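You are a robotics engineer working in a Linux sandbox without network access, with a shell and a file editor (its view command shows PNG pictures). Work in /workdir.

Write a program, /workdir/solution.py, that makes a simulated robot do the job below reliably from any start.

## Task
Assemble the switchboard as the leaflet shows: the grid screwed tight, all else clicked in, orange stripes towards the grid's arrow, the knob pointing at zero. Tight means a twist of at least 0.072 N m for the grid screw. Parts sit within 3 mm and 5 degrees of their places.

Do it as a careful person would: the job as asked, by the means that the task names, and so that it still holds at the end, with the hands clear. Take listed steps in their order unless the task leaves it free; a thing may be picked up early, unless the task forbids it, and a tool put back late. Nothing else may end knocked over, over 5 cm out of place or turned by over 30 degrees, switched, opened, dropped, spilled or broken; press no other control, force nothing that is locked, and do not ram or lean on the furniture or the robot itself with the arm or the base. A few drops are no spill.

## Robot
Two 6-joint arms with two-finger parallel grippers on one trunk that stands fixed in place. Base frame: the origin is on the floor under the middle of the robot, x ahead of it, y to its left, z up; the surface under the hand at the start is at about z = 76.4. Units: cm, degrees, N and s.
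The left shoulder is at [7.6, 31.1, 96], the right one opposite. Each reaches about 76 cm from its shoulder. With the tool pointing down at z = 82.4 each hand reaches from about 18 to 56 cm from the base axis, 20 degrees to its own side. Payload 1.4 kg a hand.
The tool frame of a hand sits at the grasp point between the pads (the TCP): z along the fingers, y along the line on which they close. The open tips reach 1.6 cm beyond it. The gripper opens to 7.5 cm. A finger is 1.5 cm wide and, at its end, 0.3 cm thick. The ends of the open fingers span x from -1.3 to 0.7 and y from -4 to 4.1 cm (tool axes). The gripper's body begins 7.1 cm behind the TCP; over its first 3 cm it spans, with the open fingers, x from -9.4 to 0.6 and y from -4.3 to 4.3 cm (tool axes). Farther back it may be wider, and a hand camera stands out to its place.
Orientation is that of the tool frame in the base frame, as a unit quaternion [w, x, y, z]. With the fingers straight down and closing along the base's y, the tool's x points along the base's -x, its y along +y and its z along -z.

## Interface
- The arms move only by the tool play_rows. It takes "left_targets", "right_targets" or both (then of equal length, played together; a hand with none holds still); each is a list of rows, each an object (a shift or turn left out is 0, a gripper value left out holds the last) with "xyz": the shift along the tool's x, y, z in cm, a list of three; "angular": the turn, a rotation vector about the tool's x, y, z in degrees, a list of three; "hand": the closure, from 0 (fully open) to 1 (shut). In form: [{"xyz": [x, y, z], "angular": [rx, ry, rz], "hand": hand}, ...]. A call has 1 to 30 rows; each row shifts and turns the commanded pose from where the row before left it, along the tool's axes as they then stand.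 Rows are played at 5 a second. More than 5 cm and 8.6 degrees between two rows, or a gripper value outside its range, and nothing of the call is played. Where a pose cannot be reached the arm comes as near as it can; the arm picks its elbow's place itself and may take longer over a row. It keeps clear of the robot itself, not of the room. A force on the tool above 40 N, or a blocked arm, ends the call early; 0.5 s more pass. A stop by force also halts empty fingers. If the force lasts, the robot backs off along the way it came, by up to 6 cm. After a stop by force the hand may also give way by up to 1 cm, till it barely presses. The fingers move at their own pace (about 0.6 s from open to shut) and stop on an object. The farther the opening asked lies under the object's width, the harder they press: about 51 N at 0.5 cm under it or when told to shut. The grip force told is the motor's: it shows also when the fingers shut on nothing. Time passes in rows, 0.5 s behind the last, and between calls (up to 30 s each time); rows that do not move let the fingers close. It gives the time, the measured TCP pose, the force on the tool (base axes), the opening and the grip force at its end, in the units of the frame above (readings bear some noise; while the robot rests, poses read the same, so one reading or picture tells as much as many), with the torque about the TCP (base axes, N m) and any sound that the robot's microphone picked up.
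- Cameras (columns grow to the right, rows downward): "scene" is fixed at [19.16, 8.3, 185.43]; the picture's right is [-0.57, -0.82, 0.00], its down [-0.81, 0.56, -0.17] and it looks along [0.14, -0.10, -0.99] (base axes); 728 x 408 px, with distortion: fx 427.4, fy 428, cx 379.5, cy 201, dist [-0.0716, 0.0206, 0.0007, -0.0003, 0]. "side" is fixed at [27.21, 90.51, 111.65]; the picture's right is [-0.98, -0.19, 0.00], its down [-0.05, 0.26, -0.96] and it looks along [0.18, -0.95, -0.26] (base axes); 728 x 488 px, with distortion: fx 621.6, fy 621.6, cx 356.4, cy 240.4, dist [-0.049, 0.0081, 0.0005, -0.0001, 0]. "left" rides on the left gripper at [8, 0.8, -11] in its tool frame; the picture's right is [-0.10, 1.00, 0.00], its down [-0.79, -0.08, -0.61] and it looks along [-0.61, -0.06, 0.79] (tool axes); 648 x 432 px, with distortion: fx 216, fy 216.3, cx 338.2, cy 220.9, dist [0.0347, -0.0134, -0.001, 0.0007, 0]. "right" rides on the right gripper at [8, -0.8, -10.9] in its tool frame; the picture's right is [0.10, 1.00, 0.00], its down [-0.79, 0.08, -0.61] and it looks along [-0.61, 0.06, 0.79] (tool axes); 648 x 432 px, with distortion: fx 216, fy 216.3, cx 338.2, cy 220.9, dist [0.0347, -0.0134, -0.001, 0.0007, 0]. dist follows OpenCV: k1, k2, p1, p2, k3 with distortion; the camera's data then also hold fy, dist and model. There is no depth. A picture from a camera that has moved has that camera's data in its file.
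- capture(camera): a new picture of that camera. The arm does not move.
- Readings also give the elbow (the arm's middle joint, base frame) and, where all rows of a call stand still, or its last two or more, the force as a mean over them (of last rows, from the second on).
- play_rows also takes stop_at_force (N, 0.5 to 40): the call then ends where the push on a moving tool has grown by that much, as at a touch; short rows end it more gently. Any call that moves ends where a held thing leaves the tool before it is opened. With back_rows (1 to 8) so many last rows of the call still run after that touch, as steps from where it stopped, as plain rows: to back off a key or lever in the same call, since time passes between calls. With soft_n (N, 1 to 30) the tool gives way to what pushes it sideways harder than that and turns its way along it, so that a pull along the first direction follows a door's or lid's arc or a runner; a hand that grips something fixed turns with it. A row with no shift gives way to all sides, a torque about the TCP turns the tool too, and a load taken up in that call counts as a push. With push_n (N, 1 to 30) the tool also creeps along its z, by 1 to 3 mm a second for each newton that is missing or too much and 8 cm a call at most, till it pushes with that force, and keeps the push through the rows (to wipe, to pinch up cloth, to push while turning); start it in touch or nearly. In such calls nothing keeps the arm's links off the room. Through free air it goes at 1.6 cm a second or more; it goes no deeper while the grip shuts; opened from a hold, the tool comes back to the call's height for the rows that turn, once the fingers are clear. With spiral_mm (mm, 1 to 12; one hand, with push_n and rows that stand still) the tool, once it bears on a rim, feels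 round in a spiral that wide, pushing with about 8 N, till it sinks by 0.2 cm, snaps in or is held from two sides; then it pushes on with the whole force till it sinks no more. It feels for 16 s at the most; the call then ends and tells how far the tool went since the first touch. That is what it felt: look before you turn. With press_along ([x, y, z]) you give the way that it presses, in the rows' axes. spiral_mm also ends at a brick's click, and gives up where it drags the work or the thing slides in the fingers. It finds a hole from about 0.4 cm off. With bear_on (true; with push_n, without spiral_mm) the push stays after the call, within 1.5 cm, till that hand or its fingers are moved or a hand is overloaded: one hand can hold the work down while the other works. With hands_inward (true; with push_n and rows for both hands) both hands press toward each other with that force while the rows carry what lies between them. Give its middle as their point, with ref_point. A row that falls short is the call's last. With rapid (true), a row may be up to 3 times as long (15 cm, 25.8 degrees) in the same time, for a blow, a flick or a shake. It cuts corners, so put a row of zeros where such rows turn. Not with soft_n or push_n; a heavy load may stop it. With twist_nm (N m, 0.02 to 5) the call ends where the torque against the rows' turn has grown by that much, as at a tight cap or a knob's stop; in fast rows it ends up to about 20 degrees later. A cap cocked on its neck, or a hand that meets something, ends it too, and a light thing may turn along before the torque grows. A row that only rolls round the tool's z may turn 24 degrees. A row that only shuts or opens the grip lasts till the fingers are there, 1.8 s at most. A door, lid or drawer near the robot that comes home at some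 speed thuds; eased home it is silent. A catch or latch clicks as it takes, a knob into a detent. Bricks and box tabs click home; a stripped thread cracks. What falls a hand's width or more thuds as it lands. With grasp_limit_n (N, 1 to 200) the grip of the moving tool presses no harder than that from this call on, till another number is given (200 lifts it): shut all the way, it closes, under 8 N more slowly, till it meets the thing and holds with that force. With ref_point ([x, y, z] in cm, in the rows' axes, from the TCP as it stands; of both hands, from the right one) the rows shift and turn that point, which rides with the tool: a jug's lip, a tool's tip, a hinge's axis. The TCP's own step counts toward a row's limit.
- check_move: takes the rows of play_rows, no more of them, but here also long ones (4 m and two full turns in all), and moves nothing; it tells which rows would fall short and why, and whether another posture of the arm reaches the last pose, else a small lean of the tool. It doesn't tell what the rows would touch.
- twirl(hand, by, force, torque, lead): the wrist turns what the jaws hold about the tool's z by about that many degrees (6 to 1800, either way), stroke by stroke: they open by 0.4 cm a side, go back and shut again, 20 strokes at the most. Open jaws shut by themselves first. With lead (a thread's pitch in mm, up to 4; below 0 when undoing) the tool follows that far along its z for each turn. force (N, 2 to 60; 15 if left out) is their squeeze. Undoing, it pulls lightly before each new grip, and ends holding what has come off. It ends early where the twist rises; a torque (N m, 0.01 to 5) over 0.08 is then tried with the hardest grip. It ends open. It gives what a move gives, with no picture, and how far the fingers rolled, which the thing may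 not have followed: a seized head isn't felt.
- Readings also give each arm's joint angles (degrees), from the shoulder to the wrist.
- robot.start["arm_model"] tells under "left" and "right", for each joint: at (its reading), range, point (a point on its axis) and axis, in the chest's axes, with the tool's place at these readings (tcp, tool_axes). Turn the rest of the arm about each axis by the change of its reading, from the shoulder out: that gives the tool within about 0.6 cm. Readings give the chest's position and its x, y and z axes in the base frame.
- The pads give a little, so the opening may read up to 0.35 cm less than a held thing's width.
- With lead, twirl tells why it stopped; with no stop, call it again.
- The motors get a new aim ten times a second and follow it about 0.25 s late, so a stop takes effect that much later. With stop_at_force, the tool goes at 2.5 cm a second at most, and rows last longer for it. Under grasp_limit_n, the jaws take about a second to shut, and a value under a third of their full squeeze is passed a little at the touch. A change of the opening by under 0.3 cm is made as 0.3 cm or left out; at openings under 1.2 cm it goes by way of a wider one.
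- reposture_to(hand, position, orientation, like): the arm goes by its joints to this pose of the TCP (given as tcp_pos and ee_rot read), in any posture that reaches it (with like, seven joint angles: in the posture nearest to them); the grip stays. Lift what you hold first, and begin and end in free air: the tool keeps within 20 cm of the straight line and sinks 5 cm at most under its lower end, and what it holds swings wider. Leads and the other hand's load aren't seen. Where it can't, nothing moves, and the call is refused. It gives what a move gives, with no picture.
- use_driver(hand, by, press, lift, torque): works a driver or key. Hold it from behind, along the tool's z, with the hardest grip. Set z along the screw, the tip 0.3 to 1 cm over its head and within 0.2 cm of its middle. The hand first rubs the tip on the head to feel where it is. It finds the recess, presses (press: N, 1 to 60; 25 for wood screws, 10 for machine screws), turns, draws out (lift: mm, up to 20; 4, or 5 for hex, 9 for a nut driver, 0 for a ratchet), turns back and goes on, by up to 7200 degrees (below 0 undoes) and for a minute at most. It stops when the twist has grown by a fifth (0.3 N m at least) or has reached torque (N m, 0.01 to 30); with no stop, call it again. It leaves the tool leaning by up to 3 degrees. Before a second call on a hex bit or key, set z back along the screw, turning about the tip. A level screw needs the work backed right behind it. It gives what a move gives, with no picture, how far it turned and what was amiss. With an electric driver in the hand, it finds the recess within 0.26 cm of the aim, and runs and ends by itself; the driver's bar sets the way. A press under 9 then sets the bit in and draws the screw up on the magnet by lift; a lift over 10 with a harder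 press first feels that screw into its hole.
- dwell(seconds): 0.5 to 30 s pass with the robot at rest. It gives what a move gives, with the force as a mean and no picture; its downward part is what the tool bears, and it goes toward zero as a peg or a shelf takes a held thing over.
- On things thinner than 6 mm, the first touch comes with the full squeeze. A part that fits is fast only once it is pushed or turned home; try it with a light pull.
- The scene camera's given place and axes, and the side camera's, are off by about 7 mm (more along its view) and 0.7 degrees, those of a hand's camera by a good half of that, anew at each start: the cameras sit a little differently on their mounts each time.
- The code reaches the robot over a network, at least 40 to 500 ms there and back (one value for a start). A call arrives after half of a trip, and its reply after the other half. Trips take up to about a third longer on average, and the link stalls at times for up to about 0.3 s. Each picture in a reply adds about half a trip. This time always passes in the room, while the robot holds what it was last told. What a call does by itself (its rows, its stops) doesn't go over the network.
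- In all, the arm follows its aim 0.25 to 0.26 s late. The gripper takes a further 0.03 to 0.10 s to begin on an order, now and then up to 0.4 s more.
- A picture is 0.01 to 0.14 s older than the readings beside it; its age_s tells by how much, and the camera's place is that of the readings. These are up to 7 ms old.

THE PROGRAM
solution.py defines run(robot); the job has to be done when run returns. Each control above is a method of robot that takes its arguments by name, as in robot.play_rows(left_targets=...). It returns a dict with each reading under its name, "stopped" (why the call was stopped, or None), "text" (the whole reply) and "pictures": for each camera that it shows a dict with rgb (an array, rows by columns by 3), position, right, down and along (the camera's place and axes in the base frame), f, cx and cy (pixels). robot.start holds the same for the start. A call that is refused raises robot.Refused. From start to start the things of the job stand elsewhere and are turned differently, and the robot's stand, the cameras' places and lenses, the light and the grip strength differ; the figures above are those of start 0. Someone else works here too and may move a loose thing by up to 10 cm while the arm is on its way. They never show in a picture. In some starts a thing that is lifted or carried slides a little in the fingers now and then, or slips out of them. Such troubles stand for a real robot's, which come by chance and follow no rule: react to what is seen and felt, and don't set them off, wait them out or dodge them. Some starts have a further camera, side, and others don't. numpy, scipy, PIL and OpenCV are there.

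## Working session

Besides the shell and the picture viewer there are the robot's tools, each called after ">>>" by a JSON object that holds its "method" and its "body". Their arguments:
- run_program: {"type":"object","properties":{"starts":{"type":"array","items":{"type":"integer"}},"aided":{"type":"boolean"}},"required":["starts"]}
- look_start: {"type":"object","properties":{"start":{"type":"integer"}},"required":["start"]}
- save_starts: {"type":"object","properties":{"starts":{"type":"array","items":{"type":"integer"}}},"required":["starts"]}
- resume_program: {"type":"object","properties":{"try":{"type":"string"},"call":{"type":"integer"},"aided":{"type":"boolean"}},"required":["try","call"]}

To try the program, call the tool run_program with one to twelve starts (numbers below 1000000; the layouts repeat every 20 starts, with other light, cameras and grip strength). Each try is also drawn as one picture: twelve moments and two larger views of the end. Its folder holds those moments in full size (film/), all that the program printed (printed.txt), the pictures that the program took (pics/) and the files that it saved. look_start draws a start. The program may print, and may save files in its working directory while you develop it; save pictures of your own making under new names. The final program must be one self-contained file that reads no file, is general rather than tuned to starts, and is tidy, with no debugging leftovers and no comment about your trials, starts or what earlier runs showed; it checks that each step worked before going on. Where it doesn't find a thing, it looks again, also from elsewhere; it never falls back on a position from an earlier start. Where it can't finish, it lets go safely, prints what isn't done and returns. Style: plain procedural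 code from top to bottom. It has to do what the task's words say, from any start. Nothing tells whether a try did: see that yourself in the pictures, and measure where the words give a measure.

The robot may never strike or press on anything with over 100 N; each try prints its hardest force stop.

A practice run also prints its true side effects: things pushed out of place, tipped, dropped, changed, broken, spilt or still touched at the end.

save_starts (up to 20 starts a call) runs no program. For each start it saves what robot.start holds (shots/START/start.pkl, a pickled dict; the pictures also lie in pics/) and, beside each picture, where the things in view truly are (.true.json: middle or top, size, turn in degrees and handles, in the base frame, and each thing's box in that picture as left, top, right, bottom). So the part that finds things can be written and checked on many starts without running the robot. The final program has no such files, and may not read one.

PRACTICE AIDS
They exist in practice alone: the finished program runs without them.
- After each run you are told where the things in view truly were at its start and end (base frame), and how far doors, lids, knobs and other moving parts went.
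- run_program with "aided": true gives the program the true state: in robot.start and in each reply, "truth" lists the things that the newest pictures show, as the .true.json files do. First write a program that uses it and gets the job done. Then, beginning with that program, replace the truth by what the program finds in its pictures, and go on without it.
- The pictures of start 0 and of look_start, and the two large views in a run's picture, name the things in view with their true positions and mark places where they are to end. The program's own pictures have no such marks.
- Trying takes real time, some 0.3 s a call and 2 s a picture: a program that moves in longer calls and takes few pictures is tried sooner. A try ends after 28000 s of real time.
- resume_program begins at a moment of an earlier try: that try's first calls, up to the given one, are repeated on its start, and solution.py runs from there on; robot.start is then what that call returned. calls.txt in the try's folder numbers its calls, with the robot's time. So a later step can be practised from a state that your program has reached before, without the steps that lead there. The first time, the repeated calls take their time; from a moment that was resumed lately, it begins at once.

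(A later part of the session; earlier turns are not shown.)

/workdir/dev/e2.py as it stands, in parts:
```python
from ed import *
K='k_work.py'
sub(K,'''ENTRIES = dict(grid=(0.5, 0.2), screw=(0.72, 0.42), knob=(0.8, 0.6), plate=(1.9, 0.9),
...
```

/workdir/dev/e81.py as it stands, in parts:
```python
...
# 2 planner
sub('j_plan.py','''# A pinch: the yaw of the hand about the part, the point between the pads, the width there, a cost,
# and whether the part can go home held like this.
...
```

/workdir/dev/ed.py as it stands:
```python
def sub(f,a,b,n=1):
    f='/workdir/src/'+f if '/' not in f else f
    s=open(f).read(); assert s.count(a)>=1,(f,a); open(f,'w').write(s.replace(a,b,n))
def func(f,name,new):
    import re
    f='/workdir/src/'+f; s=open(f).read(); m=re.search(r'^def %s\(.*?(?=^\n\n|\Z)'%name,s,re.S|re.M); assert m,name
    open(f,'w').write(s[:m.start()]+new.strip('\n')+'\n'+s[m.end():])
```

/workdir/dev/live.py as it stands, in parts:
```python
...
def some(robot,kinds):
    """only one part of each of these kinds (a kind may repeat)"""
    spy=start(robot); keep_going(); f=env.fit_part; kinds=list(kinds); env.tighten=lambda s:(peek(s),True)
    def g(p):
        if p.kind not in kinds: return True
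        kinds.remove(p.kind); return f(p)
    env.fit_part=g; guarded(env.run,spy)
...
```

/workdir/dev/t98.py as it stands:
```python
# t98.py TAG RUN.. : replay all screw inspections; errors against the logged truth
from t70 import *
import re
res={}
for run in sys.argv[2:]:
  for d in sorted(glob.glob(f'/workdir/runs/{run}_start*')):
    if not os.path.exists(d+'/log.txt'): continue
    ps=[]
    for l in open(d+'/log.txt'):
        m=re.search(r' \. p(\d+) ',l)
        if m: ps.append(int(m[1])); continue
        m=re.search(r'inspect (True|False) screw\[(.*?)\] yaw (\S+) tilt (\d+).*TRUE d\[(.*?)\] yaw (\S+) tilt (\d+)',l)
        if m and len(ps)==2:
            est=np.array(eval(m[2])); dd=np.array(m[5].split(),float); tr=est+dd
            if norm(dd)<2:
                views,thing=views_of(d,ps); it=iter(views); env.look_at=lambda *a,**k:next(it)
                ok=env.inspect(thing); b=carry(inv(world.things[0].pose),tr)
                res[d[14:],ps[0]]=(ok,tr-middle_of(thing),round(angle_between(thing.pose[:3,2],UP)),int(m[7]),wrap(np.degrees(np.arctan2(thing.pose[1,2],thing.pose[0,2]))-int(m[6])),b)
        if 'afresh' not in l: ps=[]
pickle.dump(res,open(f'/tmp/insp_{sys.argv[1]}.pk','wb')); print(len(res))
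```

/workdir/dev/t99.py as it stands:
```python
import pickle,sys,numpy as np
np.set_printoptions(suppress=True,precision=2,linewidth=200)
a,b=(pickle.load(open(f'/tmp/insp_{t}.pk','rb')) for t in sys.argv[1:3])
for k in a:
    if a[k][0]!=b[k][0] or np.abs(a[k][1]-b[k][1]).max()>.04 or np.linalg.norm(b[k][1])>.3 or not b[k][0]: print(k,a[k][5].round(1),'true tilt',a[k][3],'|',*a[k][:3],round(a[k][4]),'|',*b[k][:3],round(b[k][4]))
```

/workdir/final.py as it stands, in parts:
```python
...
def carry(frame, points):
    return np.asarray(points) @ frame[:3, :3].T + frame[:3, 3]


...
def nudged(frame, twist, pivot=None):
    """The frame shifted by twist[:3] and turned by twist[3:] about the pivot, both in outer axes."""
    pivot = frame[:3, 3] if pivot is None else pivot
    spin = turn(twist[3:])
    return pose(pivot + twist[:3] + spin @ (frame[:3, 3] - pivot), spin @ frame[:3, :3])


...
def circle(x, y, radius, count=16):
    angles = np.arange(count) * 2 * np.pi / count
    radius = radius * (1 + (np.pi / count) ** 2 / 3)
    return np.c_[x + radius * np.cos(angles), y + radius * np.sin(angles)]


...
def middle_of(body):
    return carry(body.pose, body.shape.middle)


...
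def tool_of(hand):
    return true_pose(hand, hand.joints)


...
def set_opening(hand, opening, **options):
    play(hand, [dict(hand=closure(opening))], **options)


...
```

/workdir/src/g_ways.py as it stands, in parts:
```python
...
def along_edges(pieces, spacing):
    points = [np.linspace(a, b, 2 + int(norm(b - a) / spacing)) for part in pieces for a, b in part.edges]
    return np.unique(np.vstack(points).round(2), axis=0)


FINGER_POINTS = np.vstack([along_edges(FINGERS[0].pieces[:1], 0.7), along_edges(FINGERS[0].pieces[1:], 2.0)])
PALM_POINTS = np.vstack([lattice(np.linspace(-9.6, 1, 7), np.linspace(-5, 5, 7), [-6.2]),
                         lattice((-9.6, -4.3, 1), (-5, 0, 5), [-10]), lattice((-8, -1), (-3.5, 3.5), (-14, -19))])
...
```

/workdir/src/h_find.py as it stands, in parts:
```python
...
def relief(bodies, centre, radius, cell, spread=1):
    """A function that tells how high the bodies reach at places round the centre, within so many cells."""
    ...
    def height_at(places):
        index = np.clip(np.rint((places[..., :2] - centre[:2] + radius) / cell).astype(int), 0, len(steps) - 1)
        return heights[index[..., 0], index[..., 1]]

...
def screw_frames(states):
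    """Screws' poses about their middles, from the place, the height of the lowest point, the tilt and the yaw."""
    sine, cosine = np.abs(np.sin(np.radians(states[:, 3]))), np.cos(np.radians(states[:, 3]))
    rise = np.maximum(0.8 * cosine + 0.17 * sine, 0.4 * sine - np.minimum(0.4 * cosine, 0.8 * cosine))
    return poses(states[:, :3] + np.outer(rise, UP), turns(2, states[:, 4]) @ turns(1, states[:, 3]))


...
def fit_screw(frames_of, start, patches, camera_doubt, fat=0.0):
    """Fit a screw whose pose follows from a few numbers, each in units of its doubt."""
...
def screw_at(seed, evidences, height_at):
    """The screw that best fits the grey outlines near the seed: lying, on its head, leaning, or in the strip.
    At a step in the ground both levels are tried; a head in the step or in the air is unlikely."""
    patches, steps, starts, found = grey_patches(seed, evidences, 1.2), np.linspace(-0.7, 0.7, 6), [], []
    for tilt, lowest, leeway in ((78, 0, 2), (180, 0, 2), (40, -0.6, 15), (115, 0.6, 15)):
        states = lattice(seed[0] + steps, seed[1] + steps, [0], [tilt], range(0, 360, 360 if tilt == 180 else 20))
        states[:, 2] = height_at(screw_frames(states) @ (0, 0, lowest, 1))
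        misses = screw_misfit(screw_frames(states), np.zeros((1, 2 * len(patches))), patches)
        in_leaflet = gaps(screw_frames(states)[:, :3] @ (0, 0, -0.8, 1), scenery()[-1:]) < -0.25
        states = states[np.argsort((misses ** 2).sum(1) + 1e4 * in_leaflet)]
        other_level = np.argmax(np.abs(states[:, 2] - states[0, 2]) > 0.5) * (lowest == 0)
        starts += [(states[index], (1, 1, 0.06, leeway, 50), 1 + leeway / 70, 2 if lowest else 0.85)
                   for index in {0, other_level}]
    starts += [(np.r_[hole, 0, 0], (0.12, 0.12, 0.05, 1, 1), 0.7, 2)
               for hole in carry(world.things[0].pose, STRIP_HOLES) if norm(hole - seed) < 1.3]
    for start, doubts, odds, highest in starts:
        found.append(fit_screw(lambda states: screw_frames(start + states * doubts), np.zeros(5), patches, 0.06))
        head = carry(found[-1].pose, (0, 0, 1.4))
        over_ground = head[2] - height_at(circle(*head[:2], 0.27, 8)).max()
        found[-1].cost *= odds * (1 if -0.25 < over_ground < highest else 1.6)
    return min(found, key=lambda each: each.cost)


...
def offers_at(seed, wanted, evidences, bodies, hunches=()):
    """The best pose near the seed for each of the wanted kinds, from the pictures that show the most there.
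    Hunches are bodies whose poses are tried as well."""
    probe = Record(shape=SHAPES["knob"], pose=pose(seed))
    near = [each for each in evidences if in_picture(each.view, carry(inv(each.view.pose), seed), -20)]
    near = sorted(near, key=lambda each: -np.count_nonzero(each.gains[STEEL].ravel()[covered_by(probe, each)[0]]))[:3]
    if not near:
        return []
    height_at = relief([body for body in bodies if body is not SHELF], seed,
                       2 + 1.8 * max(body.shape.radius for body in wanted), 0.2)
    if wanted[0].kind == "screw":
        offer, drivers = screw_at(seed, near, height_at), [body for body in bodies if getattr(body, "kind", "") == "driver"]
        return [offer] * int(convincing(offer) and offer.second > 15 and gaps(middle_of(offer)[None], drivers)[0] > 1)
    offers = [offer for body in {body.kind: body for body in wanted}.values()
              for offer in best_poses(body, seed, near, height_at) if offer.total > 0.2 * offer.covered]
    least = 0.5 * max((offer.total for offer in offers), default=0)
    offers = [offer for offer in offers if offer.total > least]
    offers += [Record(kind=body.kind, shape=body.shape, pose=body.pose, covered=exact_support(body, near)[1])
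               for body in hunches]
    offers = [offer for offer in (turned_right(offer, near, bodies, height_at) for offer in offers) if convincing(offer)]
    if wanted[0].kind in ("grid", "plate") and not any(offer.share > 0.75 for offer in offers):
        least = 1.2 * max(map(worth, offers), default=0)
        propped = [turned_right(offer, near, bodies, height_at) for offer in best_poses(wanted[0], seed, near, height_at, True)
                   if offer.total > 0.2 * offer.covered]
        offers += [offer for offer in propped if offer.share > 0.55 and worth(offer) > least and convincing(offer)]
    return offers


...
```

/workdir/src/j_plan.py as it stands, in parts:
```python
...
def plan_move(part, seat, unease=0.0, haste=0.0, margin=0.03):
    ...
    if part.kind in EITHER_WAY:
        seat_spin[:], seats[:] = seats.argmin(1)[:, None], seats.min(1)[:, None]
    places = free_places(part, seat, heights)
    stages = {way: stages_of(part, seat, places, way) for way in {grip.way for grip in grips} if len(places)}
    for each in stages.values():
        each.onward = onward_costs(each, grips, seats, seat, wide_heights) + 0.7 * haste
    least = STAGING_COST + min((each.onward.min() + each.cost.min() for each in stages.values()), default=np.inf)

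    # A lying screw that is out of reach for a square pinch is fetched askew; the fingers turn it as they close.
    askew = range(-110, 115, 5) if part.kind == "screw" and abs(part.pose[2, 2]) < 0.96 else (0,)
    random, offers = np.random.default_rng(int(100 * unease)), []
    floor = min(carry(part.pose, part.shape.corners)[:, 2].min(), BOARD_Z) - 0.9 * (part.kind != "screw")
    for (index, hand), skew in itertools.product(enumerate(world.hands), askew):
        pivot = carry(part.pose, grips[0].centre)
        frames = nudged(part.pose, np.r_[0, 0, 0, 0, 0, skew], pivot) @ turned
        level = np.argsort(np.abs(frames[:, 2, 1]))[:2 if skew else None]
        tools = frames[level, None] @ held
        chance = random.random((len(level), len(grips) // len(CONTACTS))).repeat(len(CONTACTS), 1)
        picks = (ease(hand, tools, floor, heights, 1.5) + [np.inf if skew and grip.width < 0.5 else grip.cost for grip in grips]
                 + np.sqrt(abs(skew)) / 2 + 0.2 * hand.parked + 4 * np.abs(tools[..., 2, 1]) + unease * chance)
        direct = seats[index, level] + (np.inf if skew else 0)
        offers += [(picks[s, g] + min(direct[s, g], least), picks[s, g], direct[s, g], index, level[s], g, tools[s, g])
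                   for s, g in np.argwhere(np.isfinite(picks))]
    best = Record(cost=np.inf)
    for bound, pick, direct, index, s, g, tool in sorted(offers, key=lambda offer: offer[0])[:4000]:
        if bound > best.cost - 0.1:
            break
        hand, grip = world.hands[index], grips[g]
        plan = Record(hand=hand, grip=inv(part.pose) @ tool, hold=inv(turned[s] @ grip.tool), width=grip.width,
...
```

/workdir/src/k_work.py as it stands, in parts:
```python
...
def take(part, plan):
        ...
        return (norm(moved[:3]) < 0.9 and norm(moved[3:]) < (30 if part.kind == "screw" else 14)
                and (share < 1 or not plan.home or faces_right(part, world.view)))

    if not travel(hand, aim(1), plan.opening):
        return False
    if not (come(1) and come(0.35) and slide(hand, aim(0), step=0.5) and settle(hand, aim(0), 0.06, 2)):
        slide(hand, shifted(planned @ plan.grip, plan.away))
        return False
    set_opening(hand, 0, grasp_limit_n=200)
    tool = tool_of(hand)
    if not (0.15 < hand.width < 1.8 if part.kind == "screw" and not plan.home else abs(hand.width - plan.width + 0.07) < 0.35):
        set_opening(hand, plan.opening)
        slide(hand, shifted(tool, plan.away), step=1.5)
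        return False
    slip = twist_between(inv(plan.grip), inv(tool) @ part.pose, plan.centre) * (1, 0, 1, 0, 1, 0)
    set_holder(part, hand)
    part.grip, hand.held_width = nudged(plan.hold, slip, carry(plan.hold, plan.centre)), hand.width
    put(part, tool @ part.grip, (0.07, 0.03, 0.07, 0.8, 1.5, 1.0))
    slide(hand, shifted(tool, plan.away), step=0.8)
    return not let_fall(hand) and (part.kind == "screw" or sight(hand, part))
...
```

```bash
cd /workdir/dev; (python3 t98.py old 046 047 > /dev/null 2>&1); cat > /tmp/e3.py <<'E'
from ed import *
sub('g_ways.py','''FINGER_POINTS = np.vstack([along_edges(FINGERS[0].pieces[:1], 0.7), along_edges(FINGERS[0].pieces[1:], 2.0)])
''','''FINGER_POINTS = np.vstack([[point for point in along_edges(FINGERS[0].pieces[:1], 0.7) if point[2] <= 1],
                           [point for point in along_edges(FINGERS[0].pieces[:1], 0.28) if point[2] > 1],
                           along_edges(FINGERS[0].pieces[1:], 2.0)])
''')
sub('h_find.py','''    At a step in the ground both levels are tried; a head in the step or in the air is unlikely."""''','''    At a step in the ground both levels are tried. A head in the step is unlikely, and so is an end in the air."""''')
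sub('h_find.py','''        starts += [(states[index], (1, 1, 0.06, leeway, 50), 1 + leeway / 70, 2 if lowest else 0.85)
                   for index in {0, other_level}]
    starts += [(np.r_[hole, 0, 0], (0.12, 0.12, 0.05, 1, 1), 0.7, 2)
               for hole in carry(world.things[0].pose, STRIP_HOLES) if norm(hole - seed) < 1.3]
    for start, doubts, odds, highest in starts:
        found.append(fit_screw(lambda states: screw_frames(start + states * doubts), np.zeros(5), patches, 0.06))
        head = carry(found[-1].pose, (0, 0, 1.4))
        over_ground = head[2] - height_at(circle(*head[:2], 0.27, 8)).max()
        found[-1].cost *= odds * (1 if -0.25 < over_ground < highest else 1.6)
''','''        starts += [(states[index], (1, 1, 0.06, leeway, 50), 1 + leeway / 70, lowest) for index in {0, other_level}]
    starts += [(np.r_[hole, 0, 0], (0.12, 0.12, 0.05, 1, 1), 0.7, None)
               for hole in carry(world.things[0].pose, STRIP_HOLES) if norm(hole - seed) < 1.3]
    for start, doubts, odds, lowest in starts:
        found.append(fit_screw(lambda states: screw_frames(start + states * doubts), np.zeros(5), patches, 0.06))
        head, raised = carry(found[-1].pose, [(0, 0, 1.4), (0, 0, 0.8 - (lowest or 0))])
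        over_ground = head[2] - height_at(circle(*head[:2], 0.27, 8)).max()
        borne = (height_at(circle(*raised[:2], 0.75, 12)).max() > start[2] + 0.3 if lowest
                 else over_ground < (2 if lowest is None else 0.85))
        found[-1].cost *= odds * (1 if over_ground > -0.25 and borne else 1.6)
''')
sub('j_plan.py','''    # A lying screw that is out of reach for a square pinch is fetched askew; the fingers turn it as they close.
''','''    # A lying screw that is out of reach for a square pinch is fetched askew; the fingers turn it as they close.
    # Pinched nearly end to end it may turn either way, so it is then taken by its middle.
''')
sub('j_plan.py','''        frames = nudged(part.pose, np.r_[0, 0, 0, 0, 0, skew], pivot) @ turned
''','''        inward = np.clip((abs(skew) - 45) / 25, 0, 1) * (middle_of(part) - pivot)[:2]
        frames = nudged(part.pose, np.r_[inward, 0, 0, 0, skew], pivot) @ turned
''')
sub('j_plan.py','''                 + np.sqrt(abs(skew)) / 2 + 0.2 * hand.parked + 4 * np.abs(tools[..., 2, 1]) + unease * chance)
''','''                 + np.sqrt(abs(skew)) / 2 + 0.2 * hand.parked + unease * chance
                 + 4 * np.abs(tools[..., 2, 1]) + 25 * tools[..., 2, 1] ** 2 * (len(askew) > 1))
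''')
sub('k_work.py','''    set_opening(hand, 0, grasp_limit_n=200)
    tool = tool_of(hand)
    if not (0.15 < hand.width < 1.8 if part.kind == "screw" and not plan.home else abs(hand.width - plan.width + 0.07) < 0.35):
''','''    anyhow = part.kind == "screw" and not plan.home
    for force in (6, 200) if anyhow else (200,):
        set_opening(hand, 0, grasp_limit_n=force)
    tool = tool_of(hand)
    if not (0.15 < hand.width < 1.8 if anyhow else abs(hand.width - plan.width + 0.07) < 0.35):
''')
E
PYTHONPATH=. python3 /tmp/e3.py; (python3 t98.py new 046 047 &  python3 t64.py; wait); python3 t99.py old new
```

```text
105
0 l36>H36@0.15L0c4.6|* r26> l42>H28@0.33L8c4.3 ; 1 l46> r46>H24@0.33L8c3.8|* r18> l42>H28@0.33L8c4.3 ; 2 r24>H18@0.15L6c2.0|* r10> r46>H24@0.33L8c3.2 ; 3 r24>H18@0.15L6c2.3| r40> l50>H20@0.33L8c2.4 ; 4 l16>H16@0.15L0c1.3|* r2> r46>H24@0.33L8c3.3 ; 5 r14> l46>H24@0.33L8c3.3|* r10> r42>H28@0.33L8c4.2 ; 6 r38> l46>H24@0.33L8c3.2| r40> r50>H20@0.33L8c2.5 ; 7 l28>H28@0.15L0c2.8|* r42>H28@0.33L8c4.3 ; 8 r40> l6> r46>H24@0.33L8c3.2| r37> r42>H28@0.33L8c4.2 ; 9 r46> l46>H24@0.33L8c3.2|* r18> r2> r46>H24@0.33L8c3.3 ; 10 r36> r50>H20@0.33L8c2.3| r15> r42>H28@0.33L8c4.2 ; 11 l16>H16@0.15L0c1.3| r30> r46>H24@0.33L8c3.2 ; 12 r41> r46>H24@0.33L8c3.2|* r2> r2> r14> r46>H24@0.33L8c3.2 ; 13 r36>H36@0.15L0c4.4|* r18> r46>H24@0.33L8c3.2 ; 14 r24>H18@0.15L6c2.3|* r10> l42>H28@0.33L8c4.3 ; 15 r46> r46>H24@0.33L8c3.3| r42> r46>H24@0.33L8c3.5 ; 16 r10> r50>H20@0.33L8c2.3| r10> r50>H20@0.33L8c2.3 ; 17 r16>H16@0.15L0c1.3|* r42>H28@0.33L8c4.2 ; 18 r4>H4@-0.30L0c1.1|* r2> r46>H24@0.33L8c3.2 ; 19 l36> l46>H24@0.33L8c3.3| r42>H28@0.33L8c4.3
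('046_start130', 46) [ 16.7 -14.    0.4] true tilt 78 | True [-0.12 -0.3   0.1 ] 79 144 | True [-0.12 -0.3   0.1 ] 79 144
('046_start132', 52) [18.2 -0.2 -0.5] true tilt 78 | True [-0.12 -0.35  0.11] 77 -11 | True [-0.12 -0.35  0.11] 77 -11
('046_start135', 57) [ 13.  -13.6   0.4] true tilt 78 | True [-0.05 -0.28  0.1 ] 76 39 | True [-0.05 -0.28  0.1 ] 76 39
('046_start135', 81) [16.6 -4.6  0.4] true tilt 78 | False [-0.6  -0.36  0.94] 78 147 | False [-0.6  -0.36  0.94] 78 147
('046_start135', 85) [16.7 -4.5  0.4] true tilt 78 | False [-0.47 -0.06  0.9 ] 77 143 | False [-0.47 -0.06  0.9 ] 77 143
('046_start135', 101) [16.7 -4.6  0.4] true tilt 78 | False [-0.5  -0.03  0.91] 77 145 | False [-0.5  -0.03  0.91] 77 145
('046_start139', 48) [ 18.8 -10.5  -0.5] true tilt 78 | True [-0.04 -0.33  0.17] 79 139 | True [-0.04 -0.33  0.17] 79 139
('047_start143', 50) [-11.3 -14.9   0.4] true tilt 78 | True [ 0.08 -0.52 -0.38] 175 63 | True [ 0.08 -0.52 -0.38] 175 63
('047_start146', 55) [18.9 -3.4 -0.5] true tilt 78 | True [-0.14  0.28 -0.34] 40 -1 | True [-0.14  0.28 -0.34] 40 -1
('047_start146', 59) [19.4 -3.  -0.5] true tilt 78 | False [ 0.39  0.68 -0.31] 40 31 | False [ 0.39  0.68 -0.31] 40 31
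('047_start146', 63) [19.5 -2.4 -0.5] true tilt 78 | False [ 0.22  0.45 -0.3 ] 44 34 | False [ 0.22  0.45 -0.3 ] 44 34
('047_start149', 51) [-12.7 -20.4   0.4] true tilt 78 | True [-0.2  -0.24  0.09] 78 41 | True [-0.2  -0.24  0.09] 78 41
('047_start150', 34) [18.6 -6.6 -0.1] true tilt 108 | True [-0.08 -0.23  0.39] 95 117 | True [-0.08 -0.23  0.39] 95 117
('047_start150', 46) [ 16.6 -13.8   0.3] true tilt 78 | True [-0.1  -0.34 -0.01] 77 143 | True [-0.1  -0.34 -0.01] 77 143
('047_start155', 40) [16.7 -4.5  0.3] true tilt 78 | True [-0.16 -0.13 -0.09] 64 135 | True [-0.26 -0.22  0.08] 79 149
('047_start155', 44) [18.8 -1.9 -0.6] true tilt 78 | True [ 0.11  0.07 -0.32] 50 -3 | True [-0.22  0.21  0.02] 79 22
('047_start155', 46) [18.8 -1.8 -0.5] true tilt 78 | True [ 0.14 -0.07 -0.27] 50 -27 | True [-0.35 -0.46 -0.48] 179 -79
('047_start155', 50) [19.  -1.5 -0.5] true tilt 78 | True [-0.09 -0.24 -0.35] 118 -165 | True [-0.09 -0.24 -0.35] 118 -165
('047_start155', 54) [19.1 -1.4 -0.5] true tilt 78 | True [-0.46 -0.23  0.11] 79 -116 | True [-0.46 -0.23  0.11] 79 -116
('047_start155', 56) [19.1 -1.4 -0.5] true tilt 78 | False [-0.47 -0.24  0.12] 79 -115 | False [-0.47 -0.24  0.12] 79 -115
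('047_start155', 60) [18.9 -1.4 -0.6] true tilt 78 | False [-0.43  0.03 -0.  ] 78 -134 | False [-0.43  0.03 -0.  ] 78 -134
```

```bash
cd /workdir/dev; grep -n -A4 "^SURROUNDINGS" ../src/*.py | cut -c1-200; cat > /tmp/e4.py <<'E'
from ed import *
sub('h_find.py','''    height_at = relief([body for body in bodies if body is not SHELF], seed,
''','''    height_at = relief([body for body in bodies if body is not SHELF and body.shape is not SURROUNDINGS], seed,
''')
E
PYTHONPATH=. python3 /tmp/e4.py; python3 t98.py new2 046 047; python3 t99.py new new2 | grep -E "146|155|126|132|139|141|121"
```

```text
../src/b_models.py:85:SURROUNDINGS = solid(piece([(x, y, z) for x, z in ((19.45, -0.9), (32, 26), (45, -0.9)) for y in (-21.2, 21.2)], "paper"),
../src/b_models.py-86-                     piece([(x, y, z) for x, z in ((21.5, -0.9), (34, 26), (45, -0.9)) for y in (-25, 25)], "other"),
../src/b_models.py-87-                     block(-200, -27.6, -200, 200, -2, -0.7, "other"), block(32, 200, -200, 200, -2, -0.7, "other"),
../src/b_models.py-88-                     *[block(-28, 45, s * y, s * 200, -0.9, z, "other") for s in (-1, 1) for y, z in ((47, 5), (60, 17))])
../src/b_models.py-89-
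105
('046_start132', 52) [18.2 -0.2 -0.5] true tilt 78 | True [-0.12 -0.35  0.11] 77 -11 | True [-0.12 -0.35  0.11] 77 -11
('046_start139', 48) [ 18.8 -10.5  -0.5] true tilt 78 | True [-0.04 -0.33  0.17] 79 139 | True [-0.04 -0.33  0.17] 79 139
('047_start146', 55) [18.9 -3.4 -0.5] true tilt 78 | True [-0.14  0.28 -0.34] 40 -1 | True [-0.35  0.36  0.06] 79 13
('047_start146', 59) [19.4 -3.  -0.5] true tilt 78 | False [ 0.39  0.68 -0.31] 40 31 | False [ 0.39  0.68 -0.31] 40 31
('047_start146', 63) [19.5 -2.4 -0.5] true tilt 78 | False [ 0.22  0.45 -0.3 ] 44 34 | False [ 0.22  0.45 -0.3 ] 44 34
('047_start155', 40) [16.7 -4.5  0.3] true tilt 78 | True [-0.26 -0.22  0.08] 79 149 | True [-0.26 -0.22  0.08] 79 149
('047_start155', 44) [18.8 -1.9 -0.6] true tilt 78 | True [-0.22  0.21  0.02] 79 22 | True [-0.22  0.21  0.02] 79 22
('047_start155', 46) [18.8 -1.8 -0.5] true tilt 78 | True [-0.35 -0.46 -0.48] 179 -79 | True [-0.35 -0.46 -0.48] 179 -79
('047_start155', 50) [19.  -1.5 -0.5] true tilt 78 | True [-0.09 -0.24 -0.35] 118 -165 | True [-0.42 -1.05  0.02] 78 127
('047_start155', 54) [19.1 -1.4 -0.5] true tilt 78 | True [-0.46 -0.23  0.11] 79 -116 | True [-0.46 -0.23  0.11] 79 -116
('047_start155', 56) [19.1 -1.4 -0.5] true tilt 78 | False [-0.47 -0.24  0.12] 79 -115 | False [-0.47 -0.24  0.12] 79 -115
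('047_start155', 60) [18.9 -1.4 -0.6] true tilt 78 | False [-0.43  0.03 -0.  ] 78 -134 | False [-0.43  0.03 -0.  ] 78 -134
```

```bash
cd /workdir; sed -i 's/env.tighten=lambda s:(peek(s),True)/env.tighten=lambda s:True/' dev/live.py
cat solution.py
```

```text
import sys; sys.path.insert(0,'/workdir/dev')
from live import *
def run(robot): some(robot,['grid','screw','screw'])
```

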